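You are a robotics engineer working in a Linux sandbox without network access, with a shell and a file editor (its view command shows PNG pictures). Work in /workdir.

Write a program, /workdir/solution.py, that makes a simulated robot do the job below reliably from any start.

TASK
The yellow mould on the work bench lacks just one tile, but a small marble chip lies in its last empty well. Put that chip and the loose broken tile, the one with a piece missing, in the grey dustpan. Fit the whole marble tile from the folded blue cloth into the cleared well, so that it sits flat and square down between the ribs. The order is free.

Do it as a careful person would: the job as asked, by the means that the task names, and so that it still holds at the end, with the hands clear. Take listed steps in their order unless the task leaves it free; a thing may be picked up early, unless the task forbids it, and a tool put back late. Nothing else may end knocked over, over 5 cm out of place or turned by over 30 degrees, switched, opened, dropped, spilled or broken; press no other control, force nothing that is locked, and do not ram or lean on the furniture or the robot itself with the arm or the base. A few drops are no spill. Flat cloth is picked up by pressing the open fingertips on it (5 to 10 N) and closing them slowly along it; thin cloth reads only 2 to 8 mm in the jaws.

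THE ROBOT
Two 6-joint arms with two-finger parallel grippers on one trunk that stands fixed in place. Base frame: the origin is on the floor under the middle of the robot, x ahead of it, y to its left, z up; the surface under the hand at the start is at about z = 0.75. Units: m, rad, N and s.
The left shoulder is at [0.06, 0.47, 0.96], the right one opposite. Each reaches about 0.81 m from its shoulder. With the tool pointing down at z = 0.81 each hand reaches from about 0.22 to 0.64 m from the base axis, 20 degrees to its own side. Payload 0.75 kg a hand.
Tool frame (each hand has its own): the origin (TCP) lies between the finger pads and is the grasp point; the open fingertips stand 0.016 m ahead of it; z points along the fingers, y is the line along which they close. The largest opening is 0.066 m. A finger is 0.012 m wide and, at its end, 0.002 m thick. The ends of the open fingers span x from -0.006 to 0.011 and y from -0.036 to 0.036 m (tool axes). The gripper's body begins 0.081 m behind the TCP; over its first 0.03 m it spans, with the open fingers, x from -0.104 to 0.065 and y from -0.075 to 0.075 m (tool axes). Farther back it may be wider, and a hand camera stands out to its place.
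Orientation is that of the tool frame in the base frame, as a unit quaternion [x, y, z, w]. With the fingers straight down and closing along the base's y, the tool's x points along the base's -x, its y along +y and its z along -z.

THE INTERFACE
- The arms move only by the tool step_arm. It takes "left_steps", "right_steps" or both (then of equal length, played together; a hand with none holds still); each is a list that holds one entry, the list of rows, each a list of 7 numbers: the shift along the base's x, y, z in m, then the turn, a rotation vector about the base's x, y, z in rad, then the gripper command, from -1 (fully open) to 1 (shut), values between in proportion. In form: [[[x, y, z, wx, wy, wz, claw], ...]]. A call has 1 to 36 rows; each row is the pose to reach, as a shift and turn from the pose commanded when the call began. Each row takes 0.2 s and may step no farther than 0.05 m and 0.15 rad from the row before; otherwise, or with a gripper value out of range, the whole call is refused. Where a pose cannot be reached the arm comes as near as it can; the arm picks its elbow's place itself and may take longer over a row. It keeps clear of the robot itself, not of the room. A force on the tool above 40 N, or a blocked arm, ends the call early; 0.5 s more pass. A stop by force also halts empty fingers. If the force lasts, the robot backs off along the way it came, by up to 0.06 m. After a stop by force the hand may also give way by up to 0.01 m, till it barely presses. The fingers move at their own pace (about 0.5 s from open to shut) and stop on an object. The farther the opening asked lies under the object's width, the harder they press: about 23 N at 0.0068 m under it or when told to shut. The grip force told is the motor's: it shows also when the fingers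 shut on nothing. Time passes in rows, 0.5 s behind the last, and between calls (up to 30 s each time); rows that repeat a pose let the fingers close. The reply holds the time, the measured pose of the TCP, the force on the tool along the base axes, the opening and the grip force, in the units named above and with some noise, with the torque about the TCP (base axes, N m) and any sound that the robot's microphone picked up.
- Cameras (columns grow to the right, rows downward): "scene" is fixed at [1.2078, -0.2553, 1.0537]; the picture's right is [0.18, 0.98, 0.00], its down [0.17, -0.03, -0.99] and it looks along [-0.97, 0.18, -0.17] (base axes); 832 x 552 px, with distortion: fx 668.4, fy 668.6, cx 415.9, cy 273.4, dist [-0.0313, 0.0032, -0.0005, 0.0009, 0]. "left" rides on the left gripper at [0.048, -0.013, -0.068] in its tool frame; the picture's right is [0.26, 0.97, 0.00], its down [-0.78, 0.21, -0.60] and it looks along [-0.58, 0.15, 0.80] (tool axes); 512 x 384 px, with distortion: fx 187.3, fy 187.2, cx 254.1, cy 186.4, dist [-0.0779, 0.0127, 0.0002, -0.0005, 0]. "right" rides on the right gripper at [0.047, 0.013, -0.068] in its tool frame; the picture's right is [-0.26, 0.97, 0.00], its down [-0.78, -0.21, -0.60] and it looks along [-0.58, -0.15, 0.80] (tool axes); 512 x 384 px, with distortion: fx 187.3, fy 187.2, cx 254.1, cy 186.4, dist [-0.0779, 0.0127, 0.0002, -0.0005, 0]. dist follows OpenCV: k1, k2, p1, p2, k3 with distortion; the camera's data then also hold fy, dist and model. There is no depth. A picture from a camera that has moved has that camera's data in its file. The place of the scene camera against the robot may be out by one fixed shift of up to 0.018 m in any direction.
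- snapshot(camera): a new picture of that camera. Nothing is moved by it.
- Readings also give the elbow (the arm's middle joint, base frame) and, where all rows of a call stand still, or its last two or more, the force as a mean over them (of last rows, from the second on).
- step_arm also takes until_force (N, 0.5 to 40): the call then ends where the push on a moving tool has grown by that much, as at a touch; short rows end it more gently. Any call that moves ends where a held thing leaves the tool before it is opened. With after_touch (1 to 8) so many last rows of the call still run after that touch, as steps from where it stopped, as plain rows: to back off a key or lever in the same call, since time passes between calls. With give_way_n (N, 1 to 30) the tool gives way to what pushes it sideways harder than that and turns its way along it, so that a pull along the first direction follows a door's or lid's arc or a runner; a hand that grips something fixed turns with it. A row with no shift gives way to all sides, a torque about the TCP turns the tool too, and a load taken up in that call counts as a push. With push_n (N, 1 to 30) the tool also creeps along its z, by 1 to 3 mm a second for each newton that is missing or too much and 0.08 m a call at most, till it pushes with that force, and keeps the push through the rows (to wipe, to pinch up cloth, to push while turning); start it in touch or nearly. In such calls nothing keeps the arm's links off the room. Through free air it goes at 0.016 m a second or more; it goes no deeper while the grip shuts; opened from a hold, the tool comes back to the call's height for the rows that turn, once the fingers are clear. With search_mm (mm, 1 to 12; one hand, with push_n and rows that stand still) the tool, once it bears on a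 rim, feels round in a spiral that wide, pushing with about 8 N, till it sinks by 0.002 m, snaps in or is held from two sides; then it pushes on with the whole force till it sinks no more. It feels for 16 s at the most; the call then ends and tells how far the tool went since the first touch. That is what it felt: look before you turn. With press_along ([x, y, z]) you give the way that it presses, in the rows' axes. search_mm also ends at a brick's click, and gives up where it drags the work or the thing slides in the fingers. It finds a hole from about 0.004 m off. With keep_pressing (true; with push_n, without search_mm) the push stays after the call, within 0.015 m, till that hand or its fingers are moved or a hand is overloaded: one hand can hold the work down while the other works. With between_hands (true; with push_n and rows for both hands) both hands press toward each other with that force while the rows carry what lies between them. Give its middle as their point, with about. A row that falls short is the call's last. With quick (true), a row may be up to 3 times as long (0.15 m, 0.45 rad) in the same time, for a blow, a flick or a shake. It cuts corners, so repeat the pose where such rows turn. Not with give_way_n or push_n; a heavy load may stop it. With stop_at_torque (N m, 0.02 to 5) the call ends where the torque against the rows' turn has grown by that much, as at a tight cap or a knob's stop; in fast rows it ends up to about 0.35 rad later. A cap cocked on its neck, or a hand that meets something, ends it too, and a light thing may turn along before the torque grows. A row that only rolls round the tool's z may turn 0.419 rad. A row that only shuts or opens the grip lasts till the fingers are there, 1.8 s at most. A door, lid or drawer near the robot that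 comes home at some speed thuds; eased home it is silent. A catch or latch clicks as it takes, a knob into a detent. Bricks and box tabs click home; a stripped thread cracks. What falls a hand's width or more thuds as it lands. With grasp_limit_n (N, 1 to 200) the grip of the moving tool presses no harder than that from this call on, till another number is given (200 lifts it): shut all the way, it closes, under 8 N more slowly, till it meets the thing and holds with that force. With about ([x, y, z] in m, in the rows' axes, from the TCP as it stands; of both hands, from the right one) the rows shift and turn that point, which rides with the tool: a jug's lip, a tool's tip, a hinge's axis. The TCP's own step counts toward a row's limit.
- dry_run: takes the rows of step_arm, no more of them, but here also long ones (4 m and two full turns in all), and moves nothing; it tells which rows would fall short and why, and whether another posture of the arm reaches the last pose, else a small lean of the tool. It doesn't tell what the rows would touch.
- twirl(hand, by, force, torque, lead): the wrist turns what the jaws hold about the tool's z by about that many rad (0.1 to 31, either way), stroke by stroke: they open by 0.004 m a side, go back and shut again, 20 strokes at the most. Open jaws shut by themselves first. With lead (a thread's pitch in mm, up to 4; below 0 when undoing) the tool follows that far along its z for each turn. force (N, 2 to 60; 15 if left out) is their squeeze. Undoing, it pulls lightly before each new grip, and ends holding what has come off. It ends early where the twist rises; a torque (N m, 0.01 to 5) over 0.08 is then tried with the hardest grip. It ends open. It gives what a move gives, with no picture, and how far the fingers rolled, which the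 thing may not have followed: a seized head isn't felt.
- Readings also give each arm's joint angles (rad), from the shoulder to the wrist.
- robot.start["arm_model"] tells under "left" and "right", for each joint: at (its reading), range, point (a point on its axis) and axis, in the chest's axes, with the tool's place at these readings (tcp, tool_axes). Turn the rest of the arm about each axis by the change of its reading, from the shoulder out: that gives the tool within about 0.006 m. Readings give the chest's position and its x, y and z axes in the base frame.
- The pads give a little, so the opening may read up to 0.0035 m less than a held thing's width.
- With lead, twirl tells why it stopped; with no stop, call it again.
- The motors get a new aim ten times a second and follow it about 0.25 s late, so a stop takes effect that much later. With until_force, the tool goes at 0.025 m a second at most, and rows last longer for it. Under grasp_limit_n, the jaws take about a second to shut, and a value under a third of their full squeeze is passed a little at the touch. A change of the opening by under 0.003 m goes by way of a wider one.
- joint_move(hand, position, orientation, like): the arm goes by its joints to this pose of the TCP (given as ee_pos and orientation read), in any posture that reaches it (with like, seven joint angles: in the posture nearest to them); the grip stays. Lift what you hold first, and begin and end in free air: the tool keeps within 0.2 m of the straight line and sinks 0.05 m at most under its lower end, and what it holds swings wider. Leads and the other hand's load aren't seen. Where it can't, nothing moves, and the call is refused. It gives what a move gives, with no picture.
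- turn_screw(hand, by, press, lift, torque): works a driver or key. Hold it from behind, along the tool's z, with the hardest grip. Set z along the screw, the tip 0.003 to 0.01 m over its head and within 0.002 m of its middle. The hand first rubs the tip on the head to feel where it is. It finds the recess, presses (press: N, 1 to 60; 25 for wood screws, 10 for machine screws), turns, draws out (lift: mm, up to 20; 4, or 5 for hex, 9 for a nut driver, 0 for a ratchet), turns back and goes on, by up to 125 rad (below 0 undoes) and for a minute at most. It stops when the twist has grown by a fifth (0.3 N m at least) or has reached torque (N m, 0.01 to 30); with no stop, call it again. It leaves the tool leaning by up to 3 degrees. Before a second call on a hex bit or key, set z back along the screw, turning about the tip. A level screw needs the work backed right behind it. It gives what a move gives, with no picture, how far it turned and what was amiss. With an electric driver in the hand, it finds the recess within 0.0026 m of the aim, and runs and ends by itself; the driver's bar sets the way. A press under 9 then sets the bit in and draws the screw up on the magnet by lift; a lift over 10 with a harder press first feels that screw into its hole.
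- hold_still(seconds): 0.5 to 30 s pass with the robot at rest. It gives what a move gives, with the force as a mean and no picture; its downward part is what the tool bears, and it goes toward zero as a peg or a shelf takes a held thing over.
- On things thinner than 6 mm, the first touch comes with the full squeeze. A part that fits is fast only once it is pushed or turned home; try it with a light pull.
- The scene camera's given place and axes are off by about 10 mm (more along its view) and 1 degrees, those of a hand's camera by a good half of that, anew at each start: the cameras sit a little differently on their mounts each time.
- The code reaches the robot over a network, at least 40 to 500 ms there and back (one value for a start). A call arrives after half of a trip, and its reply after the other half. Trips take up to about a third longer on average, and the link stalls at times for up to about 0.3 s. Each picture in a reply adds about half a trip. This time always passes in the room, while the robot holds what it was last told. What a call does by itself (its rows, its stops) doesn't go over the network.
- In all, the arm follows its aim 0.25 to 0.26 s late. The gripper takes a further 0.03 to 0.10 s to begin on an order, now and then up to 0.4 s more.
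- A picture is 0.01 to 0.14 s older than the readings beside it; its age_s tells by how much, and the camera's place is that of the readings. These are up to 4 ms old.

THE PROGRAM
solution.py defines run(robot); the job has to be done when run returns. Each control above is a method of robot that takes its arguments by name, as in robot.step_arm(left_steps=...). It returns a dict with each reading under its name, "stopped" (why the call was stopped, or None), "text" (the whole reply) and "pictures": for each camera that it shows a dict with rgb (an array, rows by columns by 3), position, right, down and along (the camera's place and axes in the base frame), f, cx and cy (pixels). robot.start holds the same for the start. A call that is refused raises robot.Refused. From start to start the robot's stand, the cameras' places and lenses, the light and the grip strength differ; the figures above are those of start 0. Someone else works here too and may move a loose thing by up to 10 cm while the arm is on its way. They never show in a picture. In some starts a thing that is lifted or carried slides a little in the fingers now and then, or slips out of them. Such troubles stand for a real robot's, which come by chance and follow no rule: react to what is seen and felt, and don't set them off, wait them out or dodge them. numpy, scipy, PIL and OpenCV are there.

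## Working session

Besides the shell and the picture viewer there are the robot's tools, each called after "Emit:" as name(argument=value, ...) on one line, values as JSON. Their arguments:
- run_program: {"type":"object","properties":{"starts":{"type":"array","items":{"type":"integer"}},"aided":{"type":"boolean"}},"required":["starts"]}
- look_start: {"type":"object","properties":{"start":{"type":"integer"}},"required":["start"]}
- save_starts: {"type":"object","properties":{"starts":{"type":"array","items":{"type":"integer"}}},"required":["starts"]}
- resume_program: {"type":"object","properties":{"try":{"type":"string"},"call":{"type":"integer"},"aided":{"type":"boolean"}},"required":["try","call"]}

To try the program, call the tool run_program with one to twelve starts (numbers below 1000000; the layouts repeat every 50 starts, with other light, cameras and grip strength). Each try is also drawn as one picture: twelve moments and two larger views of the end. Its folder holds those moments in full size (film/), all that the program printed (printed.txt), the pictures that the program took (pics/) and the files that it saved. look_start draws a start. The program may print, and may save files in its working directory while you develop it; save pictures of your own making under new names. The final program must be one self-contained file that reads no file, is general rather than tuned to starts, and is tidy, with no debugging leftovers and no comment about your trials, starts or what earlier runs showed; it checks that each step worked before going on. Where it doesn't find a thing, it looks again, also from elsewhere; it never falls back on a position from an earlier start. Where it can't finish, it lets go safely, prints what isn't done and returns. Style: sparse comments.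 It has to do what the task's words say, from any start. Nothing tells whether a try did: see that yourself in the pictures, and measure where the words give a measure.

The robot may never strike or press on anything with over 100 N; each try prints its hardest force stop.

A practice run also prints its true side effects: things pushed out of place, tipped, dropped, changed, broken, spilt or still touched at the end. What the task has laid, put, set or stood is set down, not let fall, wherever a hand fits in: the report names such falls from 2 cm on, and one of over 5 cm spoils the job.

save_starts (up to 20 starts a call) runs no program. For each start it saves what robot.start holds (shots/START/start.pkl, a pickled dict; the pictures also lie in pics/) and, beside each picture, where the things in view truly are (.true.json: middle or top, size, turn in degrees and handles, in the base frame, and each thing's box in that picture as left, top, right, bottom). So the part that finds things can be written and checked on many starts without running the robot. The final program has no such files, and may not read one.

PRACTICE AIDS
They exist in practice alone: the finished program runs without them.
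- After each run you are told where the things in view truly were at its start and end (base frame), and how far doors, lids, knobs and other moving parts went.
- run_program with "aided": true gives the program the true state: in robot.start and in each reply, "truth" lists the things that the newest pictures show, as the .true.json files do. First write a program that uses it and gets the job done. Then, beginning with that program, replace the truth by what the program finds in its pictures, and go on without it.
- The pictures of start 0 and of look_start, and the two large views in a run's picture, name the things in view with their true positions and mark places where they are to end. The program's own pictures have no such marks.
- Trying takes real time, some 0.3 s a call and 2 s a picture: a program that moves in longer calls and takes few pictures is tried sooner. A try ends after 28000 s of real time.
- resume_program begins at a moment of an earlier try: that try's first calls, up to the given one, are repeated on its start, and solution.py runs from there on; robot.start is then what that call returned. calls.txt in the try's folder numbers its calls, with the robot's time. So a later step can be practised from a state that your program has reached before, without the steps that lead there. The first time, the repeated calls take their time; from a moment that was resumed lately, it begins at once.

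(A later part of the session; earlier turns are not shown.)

```bash
cd /workdir && cat src/d_hand.py
```

```text
SAFE_HEIGHT = 0.085
LEANS = np.radians(np.arange(0, 46, 3))
# Views for the calibration: the point looked at (y toward the arm's side), the distance and a turn of the hand.
SURVEY = [(-0.08, 0.12, 0.2, 0.5), (-0.08, 0.27, 0.19, -0.4), (-0.15, 0.2, 0.13, -0.3),
          (-0.11, 0.11, 0.11, 0.8), (-0.01, 0.1, 0.1, 0.0), (-0.11, 0.02, 0.11, -0.3)]


class Hand:
    """One arm, steered in the mould's frame by where its tool truly is."""

    def __init__(self, robot, side):
        self.robot, self.side = robot, side
        self.sign = 1 if side == "left" else -1
        self.chain = Chain(robot.start, side)
        self.read(robot.start)
        self.told_mounts = [inv(self.told) @ View(robot.start["pictures"][side]).told]
        self.nominal = self.mount = self.told_mounts[0]
        self.model = np.zeros(14)
        self.fix = np.eye(4)
        self.sightings = []
        self.white = None
        self.claw, self.held = -1.0, 0.0
        self.way = np.ones(6)
        self.trim = np.zeros(6)
        self.anchor()

    def read(self, reply):
        turn = Rotation.from_quat(reply[self.side + "_orientation"]).as_matrix()
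        self.told = pose(turn, reply[self.side + "_ee_pos"])
        angles = np.array(reply[self.side + "_joint angles"])[JOINTS]
        q = self.chain.inverse(self.told, angles)
        self.q = angles if q is None else q
        self.width = reply[self.side + "_gripper_width"]

    def parts(self, model):
        """The base in the mould's frame, the joints' zero errors and the camera on the hand."""
        return level(model[:3], model[3]), np.r_[0, model[4:8], 0], twist(model[8:]) @ self.nominal

    def camera(self, q, model=None):
        base, errors, camera = self.parts(self.model if model is None else model)
        return base @ self.chain.forward(q + errors) @ camera

    @property
    def tool(self):
        return self.camera(self.q) @ self.fix @ inv(self.mount)

    @property
    def tip(self):
        return apply(self.tool, TIP)

    @property
    def shoulder(self):
        return apply(self.parts(self.model)[0], self.chain.points[1])

    def angles(self, tool, near=None):
        base, errors, camera = self.parts(self.model)
        goal = inv(base) @ tool @ self.mount @ inv(camera @ self.fix)
        q = self.chain.inverse(goal, (self.q if near is None else near) + errors)
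        return None if q is None else q - errors

    def reaches(self, tool):
        if norm(apply(tool, self.chain.wrist) - self.shoulder) > self.chain.stretch + 0.012:
            return False
        q = self.angles(tool)
        if q is None or q[2] < ELBOW_BEND or q[4] < 0.15:
            return False
        return np.all((q > self.chain.limits[:, 0] + 0.04) & (q < self.chain.limits[:, 1] - 0.04))

    def lead(self, q, way):
        """How far each joint's aim has to lie ahead of it, against weight and friction."""
        tool, axes, points = self.chain.links(q)
        radial = np.cross(axes[1], [0, 0, 1])
        reach, overhang = (points[4] - points[1]) @ radial, (tool[:3, 3] - points[4]) @ radial
        sag = np.array([0, 0.057 * reach + 0.03 * overhang - 0.003, 0.007, 0, 0, 0])
        friction = np.array([0.0025, 0.007 + 0.029 * reach, 0.005, 0.0028, 0.003, 0.003])
        return way * friction - sag + self.trim

    def anchor(self):
        """Send an absolute pose, so that the commanded pose is known. Needs free air."""
        self.way = np.ones(6)
        self.aim = self.q + self.lead(self.q, 0 * self.way)
        T = self.chain.forward(self.aim)
        self.read(self.robot.joint_move(hand=self.side, position=T[:3, 3].tolist(),
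                                        orientation=Rotation.from_matrix(T[:3, :3]).as_quat().tolist(),
                                        like=np.insert(self.aim, 2, 0.0).tolist()))

    def send(self, aims):
        for first in range(0, len(aims), 36):
            origin = self.chain.forward(self.aim)
            rows = []
            for aim in aims[first:first + 36]:
                T = self.chain.forward(aim)
                row = np.r_[T[:3, 3] - origin[:3, 3], rotvec(T[:3, :3] @ origin[:3, :3].T), self.claw]
                rows.append(row.tolist())
            reply = self.robot.step_arm(**{self.side + "_steps": [rows]})
            self.read(reply)
            self.aim = aim
            if reply["stopped"]:
                self.back_off()
                raise Trouble(f"the {self.side} arm stopped: {reply['stopped']}")
            if self.width < 0.6 * self.held:
                raise Trouble(f"the {self.side} hand has lost its load")

    def back_off(self):
        rows = [[0, 0, z, 0, 0, 0, self.claw] for z in (0.012, 0.024, 0.033)]
        self.read(self.robot.step_arm(**{self.side + "_steps": [rows]}))
        self.anchor()

    def follow(self, tools, speed=0.02, free=True):
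        """Go through the tool poses, at most `speed` m a row. `free`: nothing is touched at the end."""
        path, last = [self.q], self.tool
        for tool in tools:
            span = max(norm(tool[:3, 3] - last[:3, 3]), 0.2 * norm(rotvec(inv(last) @ tool)))
            count = max(1, int(np.ceil(span / speed)))
            for k in range(1, count + 1):
                q = self.angles(between(last, tool, k / count), path[-1])
                if q is not None:
                    path.append(q)
            if q is None:
                raise OutOfReach(f"the {self.side} arm can't get there")
            last = tool
        aims, way, turned = [self.aim], self.way, self.q
        driven = np.zeros(6, bool)
        for before, q in zip(path, path[1:]):
            moves = (np.abs(q - turned) > 0.0007) | (driven & ((q - turned) * way > 0))
            new = np.where(moves, np.sign(q - turned), way)
            driven, turned = driven | moves, np.where(moves, q, turned)
            stops = [before, q] if len(aims) == 1 or new[1] != way[1] else [q]
            way = new
            for stop in stops:
                aim, start = np.where(driven, stop + self.lead(stop, way), aims[-1]), aims[-1]
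                jump = untwist(inv(self.chain.forward(start)) @ self.chain.forward(aim))
                count = int(max(norm(jump[:3]) / 0.04, norm(jump[3:]) / 0.13)) + 1
                aims += [start + (aim - start) * k / count for k in range(1, count + 1)]
        self.way = way
        self.send(aims[1:] + aims[-1:])
        miss = path[-1] - self.q
        if norm(self.tool[:3, 3] - last[:3, 3]) > 0.02:
            self.back_off()
            raise Trouble(f"the {self.side} arm fell short")
        if free:
            self.trim = np.clip(self.trim + 0.3 * miss * driven, -0.015, 0.015)

    def settle(self, tool, tolerance, speed=0.01, tries=6):
        """Go to the pose and correct till the fingertips are within `tolerance` (m) of it."""
        corners = TIP + [[0, 0, 0], [0.02, 0.024, 0], [-0.02, -0.024, 0]]
        for _ in range(tries):
            self.follow([tool], speed)
            if np.abs(apply(self.tool, corners) - apply(tool, corners)).max() < tolerance:
                return True
        return False

    def travel(self, tool):
        """Go to the pose by way of a height that clears the things on the bench."""
        lifted = [shift(z=max(0.0, SAFE_HEIGHT - apply(T, TIP)[2])) @ T for T in (self.tool, tool)]
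        near = norm((tool - self.tool)[:2, 3]) < 0.02 and norm(rotvec(inv(self.tool) @ tool)) < 0.2
        self.follow([tool] if near else lifted + [tool], 0.03)

    def grip(self, width):
        self.claw, self.held = float(np.clip(1 - 2 * width / OPEN, -1, 1)), 0.0
        self.send([self.aim] * 3)

    def snap(self):
        view = View(self.robot.snapshot(camera=self.side)["pictures"][self.side])
        self.told_mounts.append(inv(self.told) @ view.told)
        return view

    def look(self, rough=False):
        """Take a picture and place its camera, by the mould where that shows."""
        view = self.snap()
        mask_fingers(view, self.mount, self.width)
        q = self.chain.inverse(view.told @ inv(self.nominal), self.q)
        self.q = self.q if q is None else q
        predicted = self.camera(self.q)
        X, count, info = fit_ribs(view, inv(predicted), (12, 9, 6, 4, 3, 2) if rough else (5, 3, 2))
        self.fix = np.eye(4)
        view.on_mould = count >= 40 and norm(inv(X)[:3, 3] - predicted[:3, 3]) < (0.03 if rough else 0.015)
        if view.on_mould:
            noise = camera_noise(X, info)
            doubt = np.diag([0.001] * 3 + [0.004] * 3) ** 2
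            self.fix = twist(doubt @ np.linalg.solve(doubt + noise, untwist(inv(X @ predicted))))
            self.sightings.append((view.told, X, noise))
        view.T, view.white = predicted @ self.fix, self.white
        return view

    def heading(self, point):
        x, y, _ = point - self.shoulder
        return np.arctan2(y, x)

    def leaned(self, tool, pivot):
        """The pose, leaned about `pivot` no more than the arm needs to reach it."""
        axis = -rot([0, 0, self.heading(pivot)])[:, 1]
        for lean in LEANS:
            candidate = pose(rot(lean * axis), pivot) @ pose(place=-np.asarray(pivot)) @ tool
            if self.reaches(candidate):
                return candidate
        raise OutOfReach(f"the {self.side} arm can't get there")

    def vantage(self, point, distance, turn=0.0):
        """A pose whose fingers point at `point` from that distance."""
        return self.leaned(pointing_down(point, self.heading(point)) @ twist([0, 0, -distance, 0, 0, -turn]), point)

    def park(self):
        base = self.parts(self.model)[0]
        self.travel(base @ pointing_down([0.33, 0.36 * self.sign, BENCH_GUESS + 0.24]))
        return True

    def orient(self):
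        """Find the mould, and learn from several views of it how the arm truly stands."""
        for x, y, yaw in ((0.34, 0.16, -0.3), (0.42, 0.25, -0.7), (0.28, 0.3, 0.0), (0.45, 0.1, 0.2)):
            base = self.parts(self.model)[0]
            self.follow([base @ pointing_down([x, y * self.sign, BENCH_GUESS + 0.24], yaw * self.sign)], 0.035)
            view = self.snap()
            mount = find_mount([view], self.nominal, self.width)
            self.mount = self.mount if mount is None else mount
            mask_fingers(view, self.mount, self.width)
            X = find_mould(view, BENCH_GUESS + RIB_HEIGHT)
            if X is not None:
                break
        else:
            raise Trouble("the mould is not to be seen")
        self.sightings = [(view.told, X, camera_noise(X, fit_ribs(view, X, (2,))[2]))]
        base = inv(level((view.told @ X)[:3, 3], yaw_of(view.told @ X)))
        self.model[:4] = *base[:3, 3], yaw_of(base)
        self.calibrate()
        view.T, views = inv(X), [view]
        for x, y, distance, turn in SURVEY:
            self.follow([self.vantage([x, y * self.sign, 0], distance, turn * self.sign)], 0.035)
            views.append(self.look(rough=True))
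            self.calibrate()
        mount = find_mount(views, self.nominal, self.width)
        if mount is None or len(self.sightings) < 4:
            raise Trouble(f"the {self.side} camera can't be calibrated")
        self.mount, self.white = mount, bench_colour(views)
        for view in views:
            view.white = self.white
        return views

    def calibrate(self):
        """Fit the arm's errors to all sightings of the mould."""
        mounts = np.array(self.told_mounts)
        self.nominal = pose(Rotation.from_matrix(mounts[:, :3, :3]).mean().as_matrix(), mounts[:, :3, 3].mean(0))
        floor = np.diag([0.0004] * 3 + [0.001] * 3) ** 2
        data = [(self.chain.inverse(told @ inv(self.nominal), self.q), X, inv(np.linalg.cholesky(noise + floor)))
                for told, X, noise in self.sightings]
        expected = np.r_[np.zeros(8), untwist(self.mount @ inv(self.nominal))]
        spread = np.array([np.inf] * 4 + [0.015, 0.02, 0.04, 0.03] + [0.002] * 3 + [0.012, 0.012, 0.04])

        def residuals(model):
            seen = [weight @ untwist(X @ self.camera(q, model)) for q, X, weight in data if q is not None]
            return np.concatenate(seen + [(model - expected) / spread])

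        self.model = least_squares(residuals, self.model, x_scale=0.01, loss="soft_l1", f_scale=3.0).x
        self.fix = np.eye(4)


def camera_noise(X, info):
    """Covariance of the camera's pose, in its own frame, from a fit of the mould at X."""
    R = X[:3, :3]
    carry = np.block([[R, np.cross(X[:3, 3], R.T).T], [np.zeros((3, 3)), R]])
    return 0.5 ** 2 * carry @ inv(info + np.eye(6)) @ carry.T
```

```bash
cd /workdir && cat src/e_things.py src/f_grasp.py
```

```text
BENCH = -RIB_HEIGHT
TILE_TOP = THICK - WELL_DEPTH
# The dustpan's frame: origin in the middle of its floor, x toward its lip.
PAN_BACK, PAN_TAPER, PAN_GATE, PAN_FRONT, PAN_LIP, PAN_SIDE = -0.08, -0.03, 0.065, 0.089, 0.131, 0.121
PAN_FLOOR, PAN_WALL, PAN_HANDLE = BENCH + 0.005, BENCH + 0.053, BENCH + 0.066
CLOTH = BENCH + 0.02


def tints(plan, white):
    """Brightness, redness and blueness against the bench's colour."""
    c = np.log(plan.rgb + 8) - white
    return c[..., 1], c[..., 0] - c[..., 1], c[..., 2] - c[..., 1]


def bench_colour(views):
    colours = []
    for view in views:
        plan = Plan(view, shift(z=BENCH), 0.26, 0.004)
        around = plan.seen & (plan.x > -0.2) & (np.maximum(np.abs(plan.x), np.abs(plan.y)) > 0.172)
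        colours.append(np.log(plan.rgb[around] + 8))
    colours = np.vstack(colours)
    red = colours[:, 0] - colours[:, 1]
    return np.median(colours[red > np.percentile(red, 60)], 0)


def find_well(views):
    """The middle of the mould's one orange cell, or None."""
    scores = {}
    for view in views:
        plan = Plan(view, np.eye(4), INNER, 0.002)
        orange = tints(plan, view.white)[2] < -0.18
        for x in CENTRES:
            for y in CENTRES:
                cell = (np.abs(plan.x - x) < 0.02) & (np.abs(plan.y - y) < 0.02)
                if plan.seen[cell].mean() > 0.8:
                    scores.setdefault((x, y), []).append(orange[cell].mean())
    best = max(scores, key=lambda cell: np.median(scores[cell]), default=None)
    return np.r_[best, 0] if best and np.median(scores[best]) > 0.4 else None


def find_dustpan(view):
    """The dustpan's frame, by its black lip and the grey floor behind that, or None."""
    step = 0.004
    plan = Plan(view, level([view.T[0, 3] + 0.05, view.T[1, 3], PAN_FLOOR], 0), (0.32, 0.4), step)
    light, red, blue = tints(plan, view.white)
    neutral = (red > -0.165) & (red < -0.05) & (blue < 0.2) & (blue > 0.02)
    usable = plan.seen & (np.abs(plan.points[..., :2]).max(-1) > INNER + RIM)
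    dark, grey = usable & neutral & (light < -0.42), usable & neutral & (light >= -0.42)
    lip_votes = np.where(dark, 1.0, -1.0 * plan.seen).astype(np.float32)
    floor_votes = np.where(grey, 1.0, -1.0 * plan.seen).astype(np.float32)
    x, y = np.mgrid[-42:43, -42:43] * step
    depth = PAN_LIP - PAN_FRONT

    def vote(yaw):
        u, v = np.cos(yaw) * x + np.sin(yaw) * y, np.abs(np.cos(yaw) * y - np.sin(yaw) * x)
        lip = (np.abs(u) < depth / 2) & (v < PAN_SIDE)
        rim = (np.abs(u) < depth / 2 + 0.012) & (v < PAN_SIDE + 0.012) & ~lip
        floor = (u < -depth / 2) & (u > -0.11) & (v < PAN_SIDE - 0.01)
        on_lip, around, behind = (cv2.filter2D(votes, -1, (area / area.sum()).astype(np.float32),
                                               borderType=cv2.BORDER_CONSTANT)
                                  for votes, area in ((lip_votes, lip), (dark.astype(np.float32), rim),
                                                      (floor_votes, floor)))
        score = np.where((on_lip > 0.3) & (behind > 0.1), on_lip - 0.7 * around + 0.5 * behind, 0)
        return score.max(), yaw, plan.points.reshape(-1, 3)[score.argmax()]

    score, yaw, _ = max((vote(a) for a in np.radians(np.arange(-180, 180, 8))), key=lambda v: v[0])
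    if score < 0.65:
        return None
    _, yaw, lip = max((vote(yaw + a) for a in np.radians(np.arange(-5, 6))), key=lambda v: v[0])
    return level(lip, yaw) @ shift(-PAN_FRONT - depth / 2)


def bounding_box(outline):
    """The frame and the two sides of the least rectangle round a level outline."""
    corners = cv2.boxPoints(cv2.minAreaRect((outline[:, :2] * 1000).astype(np.float32))) / 1000
    a, b = corners[1] - corners[0], corners[2] - corners[1]
    return level([*corners.mean(0), outline[0, 2]], np.arctan2(a[1], a[0])), np.array([norm(a), norm(b)])


def contours(mask):
    return cv2.findContours(mask.astype(np.uint8), cv2.RETR_EXTERNAL, cv2.CHAIN_APPROX_NONE)[0]


def find_cloth(view):
    """The box of the folded cloth's top, or None."""
    plan = Plan(view, shift(*view.T[:2, 3], CLOTH), 0.25, 0.002)
    blue = ((tints(plan, view.white)[2] > 0.3) & plan.seen & (plan.points[..., 0] > -0.3)).astype(np.uint8)
    contour = max(contours(cv2.morphologyEx(blue, cv2.MORPH_OPEN, np.ones((5, 5)))), key=cv2.contourArea, default=None)
    if contour is None or not 0.018 < cv2.contourArea(contour) * plan.step ** 2 < 0.028:
        return None
    return bounding_box(plan.place(contour[:, 0, 1], contour[:, 0, 0]))


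class Site:
    """The mould, the dustpan and the cloth, as heights over the bench's plan."""

    def __init__(self, well):
        self.well, self.pan, self.cloth = well, None, None

    def on_cloth(self, points):
        if self.cloth is None:
            return np.zeros(points.shape[:-1], bool)
        frame, sides = self.cloth
        return np.all(np.abs(apply(inv(frame), points)[..., :2]) < sides / 2, -1)

    def in_well(self, points):
        return np.abs(points[..., :2] - self.well[:2]).max(-1) < WELL / 2

    def in_pan(self, points):
        x, y, _ = np.moveaxis(apply(inv(self.pan), points), -1, 0)
        return (x > PAN_BACK) & (x < PAN_FRONT - 0.01) & (np.abs(y) < PAN_SIDE)

    def ground(self, points):
        out = np.abs(points[..., :2]).max(-1)
        z = np.select([self.in_well(points), out < INNER, out < INNER + RIM, self.on_cloth(points)],
                      [-WELL_DEPTH, TILE_TOP, 0.0, CLOTH], BENCH)
        return z if self.pan is None else np.where(self.in_pan(points), PAN_FLOOR, z)

    def top(self, points):
        if self.pan is None:
            return self.ground(points)
        x, y, _ = np.moveaxis(apply(inv(self.pan), points), -1, 0)
        within = (x > PAN_BACK - 0.008) & (x < PAN_LIP) & (np.abs(y) < PAN_SIDE + 0.008)
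        wall = within & ((x < PAN_BACK + 0.018) | (np.abs(y) > PAN_SIDE - 0.008))
        handle = (x > PAN_BACK - 0.14) & (x < PAN_BACK) & (np.abs(y) < 0.017)
        walls = np.interp(x, [PAN_TAPER, PAN_LIP], [PAN_WALL, PAN_FLOOR])
        return np.maximum(self.ground(points), np.select([handle, wall, within], [PAN_HANDLE, walls, PAN_FLOOR], BENCH))

    def is_level_under(self, piece):
        return np.ptp(self.top(piece.outline + 0.15 * (piece.middle - piece.outline))) < 0.001

    def way_into_pan(self, start, spot):
        """Corners of a low way to the spot: round the dustpan's back and in where its side has tapered off."""
        x, y, _ = apply(inv(self.pan), start)
        behind, outside = min(x, PAN_BACK - 0.058), np.sign(y) * (PAN_SIDE + 0.065)
        corners = [(behind, y), (behind, outside)] if x < PAN_BACK and abs(y) < PAN_SIDE + 0.03 else []
        if x < PAN_BACK or abs(y) > PAN_SIDE:
            corners += [(PAN_GATE - 0.04, outside), (PAN_GATE, 0.75 * outside), (PAN_GATE, 0.4 * outside)]
        return apply(self.pan, [(*corner, 0) for corner in corners + [spot]])

    def room(self, points, margin=0.0):
        """The least height of the points over what lies under them or within `margin` of that."""
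        points = points[points[:, 2] < points[:, 2].min() + PAN_HANDLE - BENCH]
        around = margin * np.array([[0, 0, 0], [1, 0, 0], [-1, 0, 0], [0, 1, 0], [0, -1, 0]])
        return np.min(points[:, None, 2] - self.top(points[:, None] + around))


class Piece:
    """A flat bit of marble, by the outline of its top. `middle` lies on its underside."""

    def __init__(self, outline, tilt=np.eye(3)):
        self.outline, self.tilt = outline, tilt
        flat = outline @ tilt
        moments = cv2.moments((flat[:, :2] * 1000).astype(np.float32))
        self.area = moments["m00"]
        self.middle = tilt @ np.r_[np.array([moments["m10"], moments["m01"]]) / self.area / 1000, flat[0, 2] - THICK]
        box, self.sides = bounding_box(flat)
        self.box = pose(tilt) @ box
        self.by_change = False

    @property
    def kind(self):
        short, long = sorted(self.sides)
        fill = self.area / (1e6 * short * long)
        if 35 < self.area < 300 and long < 0.026 and short > 0.004 and fill > 0.5:
            return "chip"
        if 0.04 < short and long < 0.062 and fill > 0.84:
            return "tile"
        if 1150 < self.area < 2100 and long < 0.075 and 0.5 < fill <= 0.84:
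            return "broken tile"
        return None


def marble_colour(plan, white, site):
    """Where the plan shows marble, and where that tells it from the ground: not over the laid tiles."""
    light, red, blue = tints(plan, white)
    in_well = site.in_well(plan.points)
    by_pan = site.pan is None or norm(plan.points - site.pan[:3, 3], axis=-1) < 0.3
    marble = (red < np.where(in_well, 0.04, np.where(by_pan, -0.175, -0.125))) & (blue > -0.2) & (blue < 0.27)
    return marble & (light > -1.3), in_well | (np.abs(plan.points[..., :2]).max(-1) > INNER + RIM / 2)


def marble_pieces(view, site, centre, half):
    """The loose pieces within `half` of `centre`, off the mould or in its empty well."""
    step = 0.0005 if np.max(half) < 0.1 else 0.001
    plan = Plan(view, shift(centre[0], centre[1]), half, step)
    plan.rgb = cv2.GaussianBlur(plan.rgb, (0, 0), 0.0006 / step)
    marble, telling = marble_colour(plan, view.white, site)
    brush = lambda size: cv2.getStructuringElement(cv2.MORPH_ELLIPSE, (int(size / step) | 1,) * 2)
    marble = cv2.morphologyEx((marble & telling & plan.seen).astype(np.uint8), cv2.MORPH_OPEN, brush(0.003))
    marble = cv2.morphologyEx(marble, cv2.MORPH_CLOSE, brush(0.005))
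    hidden = np.pad(~(plan.seen & telling)[1:-1, 1:-1], 1, constant_values=True)
    hidden = cv2.dilate(hidden.astype(np.uint8), np.ones((3, 3)))
    pieces, eye = [], view.T[:3, 3]
    for contour in contours(marble):
        columns, rows = contour[:, 0].T
        if cv2.contourArea(contour) * step ** 2 < 30e-6 or hidden[rows, columns].mean() > 0.05:
            continue
        outline = plan.place(rows, columns)
        at = lambda ground: eye + (outline - eye) * (1 - (ground + THICK / 2) / eye[2])
        ground = CLOTH if site.on_cloth(at(CLOTH).mean(0)) else min(site.ground(outline.mean(0)), 0.0)
        pieces.append(Piece(at(ground) + [0, 0, THICK / 2]))
    return pieces


class Evidence(Plan):
    """How much each spot near there looks like loose marble: by its colour, or by a change since `before`."""

    def __init__(self, view, before, site, near):
        frame = shift(near[0], near[1], TILE_TOP + THICK / 2)
        super().__init__(view, frame, 0.11, 0.0008)
        then = Plan(before, frame, 0.11, self.step)
        self.eye, self.seen = view.T[:3, 3], self.seen & then.seen
        self.rgb, then.rgb = (cv2.GaussianBlur(plan.rgb, (0, 0), 1.2) for plan in (self, then))
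        change = np.log((self.rgb + 20) / (then.rgb + 20))
        change -= np.median(change[self.seen], 0) if self.seen.any() else 0
        clear = 0.08 + 2 * norm(np.gradient(np.log(then.rgb + 20).mean(2)), axis=0)
        shade = np.clip(change.mean(2), -0.3, 0)
        other = np.minimum(norm(change - shade[..., None], axis=2) / clear, 1) * (tints(self, view.white)[1] < -0.07)
        marble, telling = marble_colour(self, view.white, site)
        score = np.where(marble & telling, 1, other - (1 - other) * np.minimum(-shade / clear, 1) * ~telling)
        self.score = (score * self.seen).astype(np.float32)
        self.blurred = {size: cv2.GaussianBlur(self.score, (0, 0), size / self.step) for size in (0.002, 0.0008)}

    def contrast(self, T, outline, normals, size):
        """How much more like marble it is inside the silhouette of a piece at T than outside."""
        side_shows = ((apply(inv(T), self.eye) - outline) * normals).sum(1) > 0
        edge = outline + np.outer(0.5 - side_shows, [0, 0, THICK])
        rays = apply(T, np.vstack([edge - 1.5 * size * normals, edge + 1.5 * size * normals])) - self.eye
        crossing = self.eye + rays * (self.frame[2, 3] - self.eye[2]) / rays[:, 2:] - self.frame[:3, 3]
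        values = map_coordinates(self.blurred[size], (crossing[:, :2] / self.step + self.count).T, order=1)
        return np.subtract(*values.reshape(2, -1)).mean()


def match_outline(plans, outline):
    """The best place of a level outline at each turn, as (score, pose), the best first."""
    step = plans[0].step
    votes = (sum(plan.score for plan in plans) / np.maximum(sum(plan.seen for plan in plans), 1)).astype(np.float32)
    size = int(norm(outline, axis=1).max() / step) + 8
    matches = []
    for yaw in np.radians(np.arange(0, 360, 10)):
        corners = (outline @ rot([0, 0, -yaw]) / step + size)[:, 1::-1]
        inside = cv2.fillPoly(np.zeros((2 * size + 1,) * 2, np.uint8), [np.round(corners).astype(np.int32)], 1)
        ring = cv2.dilate(inside, cv2.getStructuringElement(cv2.MORPH_ELLIPSE, (11, 11))) - inside
        score = cv2.filter2D(votes, -1, (inside / inside.sum() - ring / ring.sum()).astype(np.float32))
        matches.append((score.max(), level(plans[0].points.reshape(-1, 3)[score.argmax()], yaw)))
    return sorted(matches, key=lambda match: -match[0])


def find_shape(plans, site, shape):
    """A piece of that shape, lying level or aslant. Gives a score, over 1 for a clear find, and the piece."""
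    outline = (shape.outline - shape.middle) * [1, 1, 0]
    normals = np.cross(gaussian_filter1d(outline, 3, axis=0, order=1, mode="wrap"), [0, 0, 1])
    normals *= np.sign((normals * outline).sum()) / norm(normals, axis=1)[:, None]
    sparse = slice(None, None, max(1, len(outline) // 70))
    units = np.array([0.001, 0.003, 0.003, 0.1] + [0.0 if shape.kind == "chip" else 0.2] * 2)

    def resting(d):
        _, x, y, yaw, roll, pitch = d
        T = pose(rot([roll, pitch, 0]) @ rot([0, 0, yaw]), [x, y, 0])
        underside = apply(T, (outline - 0.003 * normals)[sparse] - [0, 0, THICK / 2])
        return shift(z=np.max(site.ground(underside) - underside[:, 2])) @ T

    def cost(d, start, size):
        d = start + d * units
        T, blurred = resting(d), outline[sparse] + d[0] * normals[sparse]
        return 20 * T[2, 3] - np.mean([plan.contrast(T, blurred, normals[sparse], size) for plan in plans])

    matches, fits = match_outline(plans, outline), []
    for _, T in matches[:6]:
        best = np.r_[0, T[:2, 3], yaw_of(T), 0, 0]
        for size in plans[0].blurred:
            fit = minimize(cost, np.zeros(6), (best, size), "Nelder-Mead",
                           options={"initial_simplex": np.eye(7, 6), "xatol": 0.03, "fatol": 0.001})
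            best = best + fit.x * units
        fits.append((fit.fun, resting(best)))
    T = min(fits, key=lambda fit: fit[0])[1]
    piece = Piece(apply(T, outline + [0, 0, THICK / 2]), T[:3, :3] @ rot([0, 0, -yaw_of(T)]))
    piece.by_change = True
    return matches[0][0] / (0.75 if shape.kind == "chip" else 0.5), piece


# Ways to come down round a piece: a cost, the jaws' slack and the fingers' distance from other things.
APPROACHES = [(0.0, 0.014, 0.003), (0.8, 0.008, 0.001)]


def hand_points(width):
    """Points on the outside of the fingers, the gripper's body and the camera (tool frame)."""
    points = [[TIP[0] + a * (0.0052 + 0.33 * h), side * (width / 2 + b * (0.002 + 0.42 * h)), TIP[2] - h]
              for h in (0, 0.004, 0.008, 0.016, 0.03, 0.045, 0.06, 0.08)
              for a in (-1, 0, 1) for b in (0, 1) for side in (-1, 1)]
    points += [[x, y, -0.081] for x in np.linspace(-0.104, 0.065, 12) for y in np.linspace(-0.075, 0.075, 11)]
    points += [[x, y, -0.055] for x in (0.03, 0.05, 0.07) for y in (-0.035, -0.015, 0.0, 0.015, 0.035)]
    return np.array(points)


def low_grasp(middle, heading, lean):
    """The pose in which the pads touch the ground and their lowest part lies beside `middle`."""
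    tool = pointing_down(middle, heading, lean)
    pad = apply(tool, [TIP + [a * (0.0052 + 0.33 * h), 0, -h]
                       for a in np.linspace(-1, 1, 11) for h in np.arange(0, 0.008, 0.0005)])
    lowest = pad[:, 2].min()
    centre = pad[pad[:, 2] < lowest + 0.004].mean(0)
    return shift(*middle - [centre[0], centre[1], lowest]) @ tool


def pinches(piece):
    """Ways to pinch the piece, as (cost, frame, span), the surest first. The jaws close along the frame's y."""
    found, limit = [], 0.35 if piece.kind == "chip" else 0.2
    for heading in np.radians(np.arange(-180, 180, 3)):
        frame = pose(piece.tilt @ rot([0, 0, heading]), piece.middle)
        x, y, _ = apply(inv(frame), piece.outline).T
        half = min(0.005, 0.25 * np.ptp(x))
        for along in np.linspace(-0.38, 0.38, 17) * np.ptp(x):
            cuts = [y[np.abs(x - along - d) < 0.0008] for d in (-half, 0, half)]
            if min(len(cut) for cut in cuts) < 2:
                continue
            sides = np.array([[cut.min(), cut.max()] for cut in cuts])
            slant = np.sqrt(np.mean((np.diff(sides, axis=0) / half) ** 2))
            span = np.ptp(sides)
            if slant < limit and 0.005 < span < OPEN - 0.011:
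                middle = shift(along, (sides.min() + sides.max()) / 2)
                cost = 3 * slant + 1.5 * abs(along) / np.ptp(x) + 1.5 * span / piece.sides.min()
                found.append((cost, frame @ middle, span))
    return sorted(found, key=lambda pinch: pinch[0])


def plan_grasp(hand, site, piece, missed=()):
    """The tool's pose and the opening to come down with, or None. Poses like the `missed` ones are shunned."""
    if site.room(piece.outline) < -0.03:
        return None  # under the dustpan's handle
    best, least, most_rise = None, np.inf, 0.0025 if piece.kind == "chip" else 0.004
    leans = [(lean, low_grasp(np.zeros(3), 0, lean)) for lean in LEANS[LEANS < 0.7]]
    for (penalty, slack, margin), (cost, frame, span) in product(APPROACHES, pinches(piece)):
        turn = abs(wrap(yaw_of(frame) - hand.heading(piece.middle)))
        cost += penalty + 0.15 * turn
        if cost >= least or turn > 2.4:
            continue
        opening = min(OPEN, span + slack)
        points = hand_points(opening)
        for lean, grasp in leans:
            tool = frame @ grasp
            misses = sum(norm((T - tool)[:3, 3]) < 0.015 and abs(T[:3, 1] @ tool[:3, 1]) > 0.95 for T in missed)
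            total = cost + 2.5 * lean + 0.7 * misses
            if total >= least or misses > 1:
                break
            rise = max(0.0, -site.room(apply(tool, points), margin))
            total += 400 * max(0.0, rise - 0.001)
            if rise < most_rise and total < least and hand.reaches(tool):
                best, least = (shift(z=rise) @ tool, opening), total
    return best


def plan_drag(hand, site, piece):
    """A pose of the shut fingers on the piece and a shift that draws it from what stands by, or None."""
    bearings, length = np.radians(np.arange(0, 360, 15)), piece.sides.max()
    around = np.c_[np.cos(bearings), np.sin(bearings), 0 * bearings]
    rays = piece.middle + np.arange(0, length / 2 + 0.02, 0.002)[:, None, None] * around
    away = -np.maximum(site.top(rays), piece.middle[2]).mean(0) @ around
    if piece.middle[0] < -INNER:
        away[0] = max(away[0], 0.0)  # never toward the bench's edge
    if norm(away) < 1e-6:
        return None
    away *= (0.012 + 0.35 * length) / norm(away)
    top, points = piece.middle + THICK * piece.tilt[:, 2], hand_points(0.0)
    ahead = piece.outline[np.argmax(piece.outline @ away)]
    for share in (0.0, 0.3, 0.6, 0.8):
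        for lean in LEANS:
            for turn in np.radians([0, 30, -30, 60, -60, 90, -90, 120, -120]):
                tool = low_grasp(top + share * (ahead - top), hand.heading(top) + turn, lean)
                if site.room(apply(tool, points), 0.002) > -0.002 and hand.reaches(tool):
                    return tool, pose(place=away)
    return None
```

```bash
cd /workdir && cat src/g_tile.py src/h_job.py
```

```text
SQUARE = TILE / 2 * np.array([[1, 1, 0], [-1, 1, 0], [-1, -1, 0], [1, -1, 0]])
UNDERSIDE = SQUARE - [0, 0, THICK]
LYING = np.array([0.01, 0.01, 0.01, 0.003, 0.003, 0.1])
LOOSE = np.array([0.01, 0.01, 0.01, 0.2, 0.2, 0.1])


def fit_edges(view, top, spread):
    """The pose of the whole tile's top, from its outline against a coloured ground, or None."""
    X = inv(view.T) @ top
    prior = X, spread
    colours = [view.rgb[..., k] - view.rgb[..., 1] for k in (0, 2)]
    points, directions = [], []
    for a, b in zip(SQUARE, np.roll(SQUARE, -1, 0)):
        side_shows = (inv(X)[:3, 3] - a) @ (a + b) > 0
        points.append(np.linspace(a, b, 34)[3:-3] - [0, 0, THICK * side_shows])
        directions.append(np.tile((b - a) / TILE, (28, 1)))
    points, directions = np.vstack(points), np.vstack(directions)
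    for reach in (8, 5, 3, 2):
        u, normals = view.lines(X, points, directions)
        offsets = np.arange(-reach - 3, reach + 3.01, 0.25)
        chroma = np.stack([profiles(colour, u, normals, offsets) for colour in colours], -1)
        change = chroma[:, -8:].mean(1) - chroma[:, :8].mean(1)
        contrast = norm(change, axis=1)
        ramp = gaussian_filter1d((chroma * change[:, None]).sum(-1), 4, order=1)
        offset, step = peaks(ramp[:, 12:-12], offsets[12:-12])
        found = u + offset[:, None] * normals
        good = view.sees(found + 3 * normals) & view.sees(found - 3 * normals) & (contrast > 12) & (step > 0)
        X, residual, _ = view.align(X, points, found, normals, 1.0 * good, reach / 3, prior)
    per_side = (good & (np.abs(residual) < 0.7)).reshape(4, -1).sum(1)
    return view.T @ X if per_side.min() >= 8 and per_side.sum() >= 60 else None


def whole_tile(top):
    outline = np.vstack([np.linspace(a, b, 96) for a, b in zip(SQUARE, np.roll(SQUARE, -1, 0))])
    return Piece(apply(top, outline), top[:3, :3] @ rot([0, 0, -yaw_of(top)]))


def grain(view, frame, half, size):
    """The marble's pattern in a plane, at about that size (m), and where it is seen."""
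    plan = Plan(view, frame, half, min(size, 0.001) / 1.2)
    grey, seen = np.log(plan.rgb.mean(2) + 30), plan.seen.astype(np.float32)
    fine, coarse = (cv2.GaussianBlur(grey * seen, (0, 0), s / plan.step)
                    / (cv2.GaussianBlur(seen, (0, 0), s / plan.step) + 1e-3) for s in (size, 4 * size))
    return (fine - coarse) * seen, plan


class Face:
    """The whole tile's own pattern, to follow it where its outline doesn't show."""
    HALF = TILE / 2 - 0.002

    def __init__(self, view, top):
        self.patterns = {size: grain(view, top, self.HALF, size) for size in (0.001, 0.0005)}

    def fit(self, view, top, spread=LOOSE):
        """Refine the pose of the top. Gives it and the match (1 at best)."""
        for size, (known, plan) in self.patterns.items():
            use = plan.seen & grain(view, top, self.HALF, size)[1].seen
            if use.mean() < 0.4:
                return top, 0.0
            known = known[use] / norm(known[use])

            def residuals(d):
                pattern = grain(view, top @ twist(d), self.HALF, size)[0][use]
                return np.r_[100 * (pattern / (norm(pattern) + 1e-9) - known), d / spread]

            d, steps = np.zeros(6), np.diag([1.5e-4] * 3 + [6e-3] * 3)
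            for _ in range(6):
                J = np.stack([(residuals(d + e) - residuals(d - e)) / (2 * e.sum()) for e in steps], 1)
                d -= np.linalg.lstsq(J, residuals(d), rcond=None)[0]
            match = 1 - norm(residuals(d)[:-6] / 100) ** 2 / 2
            top = top @ twist(d)
        return top, match

    def find(self, view, guess, reach):
        """Search within `reach` (m) of the guess, at any turn, also aslant. Gives the top's pose, or None."""
        known = self.patterns[0.001][0]
        middle = (len(known) - 1) / 2
        turned = {yaw: cv2.warpAffine(known, cv2.getRotationMatrix2D((middle, middle), yaw, 1), known.shape)
                  for yaw in range(0, 360, 5)}
        slants = [0.5 * rot([0, 0, k * np.pi / 4])[0] for k in range(8)]
        for tilts in ([np.zeros(3)], slants):
            tries = []
            for tilt in tilts:
                pattern, plan = grain(view, guess @ pose(rot(tilt)), reach + self.HALF, 0.001)
                for yaw, template in turned.items():
                    score = cv2.matchTemplate(pattern, template, cv2.TM_CCOEFF_NORMED)
                    place = plan.place(*np.array(np.unravel_index(score.argmax(), score.shape)) + middle)
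                    tries.append((score.max(), pose(plan.frame[:3, :3] @ rot([0, 0, np.radians(yaw)]), place)))
            for _, T in sorted(tries, key=lambda t: -t[0])[:3]:
                top, match = self.fit(view, T)
                if match > 0.6:
                    return self.fit(view, top)[0]
        return None


TRIES, NUDGES = 18, 5
CLEARANCE = 0.01
# Where the scrap is laid, in the dustpan's frame.
SPOTS = {"broken tile": (0.01, 0.02), "chip": (0.01, -0.05)}
# Where to look for a thing: a shift from its last place, and the distance.
SEARCH = [(0, 0, 0.11), (0.07, 0, 0.11), (-0.05, 0, 0.11), (0, 0.1, 0.11), (0, -0.1, 0.11),
          (0.05, 0.2, 0.18), (0.05, -0.2, 0.18)]
PAN_SEARCH = [(0.04, 0, 0.17), (0.1, 0, 0.2), (0, 0.1, 0.22), (0, -0.1, 0.22), (-0.08, 0, 0.22)]
QUARTERS = np.arange(-1, 3) * np.pi / 2


class Job:
    def __init__(self, robot):
        self.troubles = Trouble, robot.Refused, np.linalg.LinAlgError
        self.left, self.right = Hand(robot, "left"), Hand(robot, "right")
        self.site = self.face = self.load = None
        self.surveys, self.shapes, self.missed = {}, {}, []
        self.near = {"broken tile": np.array([-0.1, 0.25, 0]), "tile": np.array([-0.1, -0.35, 0])}

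    def survey(self, hand):
        views = hand.orient()
        if self.site is None:
            well = find_well(views)
            if well is None:
                raise Trouble("no empty well is to be seen")
            self.site, self.near["chip"] = Site(well), well
        self.surveys[hand] = [view for view in views[1:] if view.on_mould]
        for view in views:
            if hand is self.left:
                self.site.pan = find_dustpan(view) if self.site.pan is None else self.site.pan
            else:
                self.site.cloth = self.site.cloth or find_cloth(view)
            kind = "broken tile" if hand is self.left else "tile"
            piece = self.piece_in(view, kind, self.near[kind], 0.25)
            self.near[kind] = piece.middle if piece else self.near[kind]
            chip = self.piece_in(view, "chip", self.site.well, 0.03) if hand is self.left else None
            if chip:
                self.shapes["chip"] = chip
        return True

    def inspect(self, hand, tool):
        if hand.claw > -1:
            hand.grip(OPEN)
        hand.travel(tool)
        view = hand.look()
        if hand is self.right:
            self.site.cloth = find_cloth(view) or self.site.cloth
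        return view

    def piece_in(self, view, kind, near, half):
        pieces = sorted(marble_pieces(view, self.site, near, half), key=lambda p: norm(p.middle - near))
        if kind == "tile" and self.face:
            guesses = [(p.middle, 0.02) for p in pieces if 400 < p.area < 3000][:1] + [(near, min(half, 0.08))]
            for (x, y, z), reach in guesses:
                top = self.face.find(view, shift(x, y, max(z, 0) + THICK / 2), reach)
                if top is not None:
                    return whole_tile(top)
        elif kind == "tile":
            cloth = self.site.cloth
            pieces = [p for p in pieces if cloth and norm(p.middle - cloth[0][:3, 3]) < 0.15]
        return next((p for p in pieces if p.kind == kind), None)

    def compare(self, hand, kind, near):
        """Repeat the best three earlier views of that place. Gives a score and the piece that has come there."""
        patch = near + np.pad(np.mgrid[-2:3, -2:3].reshape(2, -1).T * 0.02, ((0, 0), (0, 1)))
        earlier = sorted(self.surveys[hand], key=lambda v: -v.sees(v.project(patch)).mean() / norm(v.T[:3, 3] - near))
        plans = [Evidence(self.inspect(hand, view.T @ inv(hand.mount)), view, self.site, near) for view in earlier[:3]]
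        return find_shape(plans, self.site, self.shapes[kind])

    def locate(self, hand, kind):
        """Look where the piece was last, then round about. Scrap on the laid tiles or aslant takes several views."""
        near, finds = self.near[kind], []
        for x, y, distance in SEARCH:
            try:
                view = self.inspect(hand, hand.vantage(near + [x, y, 0], distance))
            except OutOfReach:
                continue
            piece = self.piece_in(view, kind, near, 0.2)
            if kind in self.shapes and (not self.site.is_level_under(piece) if piece else not finds):
                finds.append(self.compare(hand, kind, piece.middle if piece else near))
            if piece:
                finds.append((1.0, piece))
            if any(score >= 1 for score, _ in finds):
                break
        score, piece = max(finds, key=lambda find: find[0], default=(0, None))
        if score < 0.75:
            raise Trouble(f"the {kind} is not to be seen")
        self.near[kind] = piece.middle
        if kind != "tile":
            self.shapes.setdefault(kind, piece)
        return piece

    def locate_pan(self):
        known = level([0, 0.3, 0], 0) if self.site.pan is None else self.site.pan
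        for x, y, distance in PAN_SEARCH:
            try:
                pan = find_dustpan(self.inspect(self.left, self.left.vantage(apply(known, [x, y, 0]), distance)))
            except OutOfReach:
                continue
            if pan is not None:
                self.site.pan = pan
                return
        raise Trouble("the dustpan is not to be seen")

    def see_closely(self, view, kind, piece):
        """The piece as the hovering hand sees it. The whole tile's pattern is learnt here."""
        if piece.by_change:
            return piece
        piece = self.piece_in(view, kind, piece.middle, 0.06)
        if piece is None:
            raise Trouble(f"the {kind} is no longer where it was")
        if kind == "tile" and not (self.face and self.face.find(view, piece.box, 0.005) is not None):
            top = fit_edges(view, piece.box, LYING)
            if top is not None:
                self.face, piece = Face(view, top), whole_tile(top)
        return piece

    def drag(self, hand, piece):
        plan = plan_drag(hand, self.site, piece)
        self.missed.clear()
        if plan is not None:
            tool, away = plan
            self.inspect(hand, shift(z=0.02) @ tool)
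            hand.grip(0)
            hand.settle(shift(z=0.006) @ tool, 0.001)
            pressed = shift(z=-0.003) @ tool
            hand.follow([pressed, away @ pressed, away @ shift(z=0.02) @ tool], 0.004, free=False)

    def pick(self, hand, kind, piece):
        """Grasp the piece and lift it. Gives the pose of its top in the tool's frame."""
        for attempt in range(4):
            grasp = plan_grasp(hand, self.site, piece, self.missed)
            if grasp is None:
                self.drag(hand, piece)
                raise Trouble(f"the fingers don't fit round the {kind}")
            tool, opening = grasp
            above = lambda height: pose(place=height * piece.tilt[:, 2]) @ tool
            off = untwist(inv(hand.tool) @ above(0.025))
            if attempt and norm(off[:3]) < 0.004 and norm(off[3:]) < 0.12:
                break
            piece = self.see_closely(self.inspect(hand, above(0.025)), kind, piece)
        self.missed.append(tool)
        hand.grip(opening)
        hand.settle(above(0.011), 0.0015)
        hand.follow([above(0.0003)], 0.004, free=False)
        hand.grip(0)
        if not 0.5 * piece.sides.min() < hand.width < piece.sides.max() + 0.005:
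            hand.grip(opening)
            hand.follow([above(0.025)], 0.008)
            raise Trouble(f"the {kind} is not in the jaws")
        self.missed.clear()
        hand.held, to_tool = hand.width, inv(hand.tool)
        self.load = apply(to_tool, np.vstack([piece.outline[::4], piece.outline[::4] - THICK * piece.tilt[:, 2]]))
        hand.follow([shift(z=0.014) @ hand.tool], 0.006)
        return to_tool @ piece.box

    def carry(self, hand, corners, heading):
        """Carry the load low along the corners, and turn the hand upright to that heading."""
        start, points = hand.tool, np.vstack([self.load, hand_points(hand.width)])
        corners = [hand.tip] + list(corners)
        route = np.vstack([np.linspace(a, b, int(norm(a - b) / 0.015) + 2)[1:] for a, b in zip(corners, corners[1:])])
        tools = []
        for k, point in enumerate(route * [1, 1, 0] + [0, 0, 0.025]):
            turn = between(start, pointing_down(point, heading), min(1.0, k / 11) ** 2)[:3, :3]
            tools.append(hand.leaned(pose(turn, point - turn @ TIP), point))
        margins = np.minimum(0.008, 0.2 * norm((route - hand.tip)[:, :2], axis=1))
        rises = np.array([CLEARANCE - self.site.room(apply(tool, points), m) for tool, m in zip(tools, margins)])
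        rises = (rises - 0.008 * np.abs(np.subtract.outer(*[np.arange(len(rises))] * 2))).max(1)
        tools = [shift(z=rise) @ tool for rise, tool in zip(rises, tools)]
        hand.follow([shift(z=max(0.0, apply(tools[0], TIP)[2] - hand.tip[2])) @ start] + tools, 0.02)

    def release(self, hand):
        hand.grip(hand.width + 0.012)
        self.load = None
        hand.follow([shift(z=0.022) @ hand.tool], 0.008)

    def set_down(self, hand):
        points = apply(hand.tool, np.vstack([self.load, hand_points(hand.width)]))
        hand.follow([shift(z=-self.site.room(points) - 0.001) @ hand.tool], 0.004, free=False)
        self.release(hand)

    def bin(self, kind):
        """One go at a piece of scrap. True when it is seen to lie in the dustpan."""
        hand, site = self.left, self.site
        self.locate_pan()
        piece = self.locate(hand, kind)
        x, y, _ = apply(inv(site.pan), piece.middle)
        if abs(x) < 0.06 and abs(y) < PAN_SIDE - 0.035 and piece.tilt[2, 2] > 0.99:
            return True
        self.pick(hand, kind, piece)
        corners = site.way_into_pan(hand.tip, SPOTS[kind])
        self.carry(hand, corners, hand.heading(corners[-1]))
        hand.look()
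        self.set_down(hand)
        self.near[kind] = corners[-1]
        return False

    def straddle(self, point, headings):
        """The most upright pose at `point` that the right arm reaches with one of the headings."""
        hand = self.right
        handy = [h for h in headings if abs(wrap(h - hand.heading(point))) < 1.6]
        for lean in LEANS:
            for heading in handy:
                tool = low_grasp(point, heading, lean)
                if hand.reaches(tool):
                    return tool
        raise OutOfReach("the well is out of the right arm's reach")

    def lay_on_well(self, hold):
        """`hold` is the pose of the tile's top in the tool's frame."""
        hand, well = self.right, self.site.well
        upright = self.straddle(well, QUARTERS)

        def over_well(height):
            tool = level((0, 0, 0), -wrap(yaw_of(upright @ hold), np.pi / 2)) @ upright
            underside, fingers = apply(tool @ hold, UNDERSIDE), apply(tool, hand_points(hand.width))
            lowest = min(underside[:, 2].min(), fingers[:, 2].min())
            return shift(*well[:2] - underside.mean(0)[:2], TILE_TOP + height - lowest) @ tool

        self.carry(hand, [well], yaw_of(upright) + np.pi)
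        for height in (CLEARANCE, 0.005):
            hand.follow([over_well(height)], 0.008)
            view = hand.look()
            top = self.face.find(view, hand.tool @ hold, 0.008) if self.face else None
            hold = hold if top is None else inv(hand.tool) @ top
        hand.settle(over_well(0.0015), 0.0007, 0.003)
        self.release(hand)
        self.near["tile"] = well

    def tile_at_well(self):
        """The pose of the tile's top, if it was last seen at the well and is there."""
        well = self.site.well
        if self.face is None or norm((self.near["tile"] - well)[:2]) > 0.012:
            return None
        view = self.inspect(self.right, shift(z=0.025) @ self.straddle(well, QUARTERS))
        return self.face.find(view, shift(*well + [0, 0, 0.004]), 0.015)

    def nudge(self, top):
        """Push the side that rides on a rib into the well, by closing the jaws a little."""
        hand, well = self.right, self.site.well
        corners = apply(top, UNDERSIDE) - well

        def rides(bearing):
            x, _, z = apply(level((0, 0, 0), -bearing), corners).T
            return np.sort(x + 0.5 * z)[-2:].sum()

        bearing = max(QUARTERS, key=rides)
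        outward = rot([0, 0, bearing])[:, 0]
        place = well - 0.0025 * outward + [0, 0, TILE_TOP + 0.0013]
        tool = self.straddle(place, [bearing - np.pi / 2, bearing + np.pi / 2])
        self.inspect(hand, shift(z=0.012) @ tool)
        hand.settle(tool, 0.0008, 0.004)
        hand.look()
        pad = TILE - WELL / 2 - 0.0007
        hand.grip(2 * (pad - (hand.tip - well) @ outward))
        hand.grip(OPEN)
        hand.follow([shift(z=0.022) @ hand.tool], 0.008)

    def fit_tile(self):
        """One go at the whole tile. True when it is seen to sit in the well."""
        hand, well = self.right, self.site.well
        top = self.tile_at_well()
        if top is None:
            piece = self.locate(hand, "tile")
            top = self.tile_at_well()
        for nudges in range(NUDGES + 1):
            if top is None:
                break
            off, askew = np.abs(top[:2, 3] - well[:2]).max(), abs(wrap(yaw_of(top), np.pi / 2))
            if off < 0.002 and apply(top, SQUARE)[:, 2].max() < TILE_TOP + 0.0018:
                return True
            piece = whole_tile(top)
            if off > 0.004 or askew > 0.04 or nudges == NUDGES:
                break
            self.nudge(top)
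            top = self.tile_at_well()
        self.lay_on_well(self.pick(hand, "tile", piece))
        return False

    def recover(self, hand, kind):
        """Note where a load is now, set it down if it is still held, and open the hand."""
        try:
            if self.load is not None:
                self.near[kind] = hand.tip * [1, 1, 0]
                if hand.width > 0.6 * hand.held > 0:
                    self.set_down(hand)
        except self.troubles as trouble:
            print(f"{kind}: {trouble}")
        self.load = None
        hand.grip(OPEN)

    def persist(self, hand, kind, step, tries=TRIES):
        for _ in range(tries):
            try:
                if step():
                    return True
            except self.troubles as trouble:
                print(f"{kind}: {trouble}")
                self.recover(hand, kind)
        return False

    def well_is_clear(self):
        view = self.inspect(self.right, self.right.vantage(self.site.well, 0.08))
        return not any(self.site.in_well(p.middle) for p in marble_pieces(view, self.site, self.site.well, 0.04))

    def work(self, done):
        left, right = self.left, self.right
        self.persist(right, "right hand", right.park, 3)
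        if self.persist(left, "mould", lambda: self.survey(left), 3):
            for kind in SPOTS:
                done[kind] = self.persist(left, kind, lambda: self.bin(kind))
        self.persist(left, "left hand", left.park, 3)
        if self.persist(right, "mould", lambda: self.survey(right), 3) and self.persist(right, "well", self.well_is_clear, 2):
            done["tile"] = self.persist(right, "tile", self.fit_tile)
        self.persist(right, "right hand", right.park, 3)


def run(robot):
    done = {"broken tile": False, "chip": False, "tile": False}
    try:
        Job(robot).work(done)
    except (Trouble, robot.Refused) as trouble:
        print(f"Given up: {trouble}")
    for kind in SPOTS:
        if not done[kind]:
            print(f"Not done: the {kind} is not in the dustpan.")
    if not done["tile"]:
        print("Not done: the whole tile does not sit in the well.")
```

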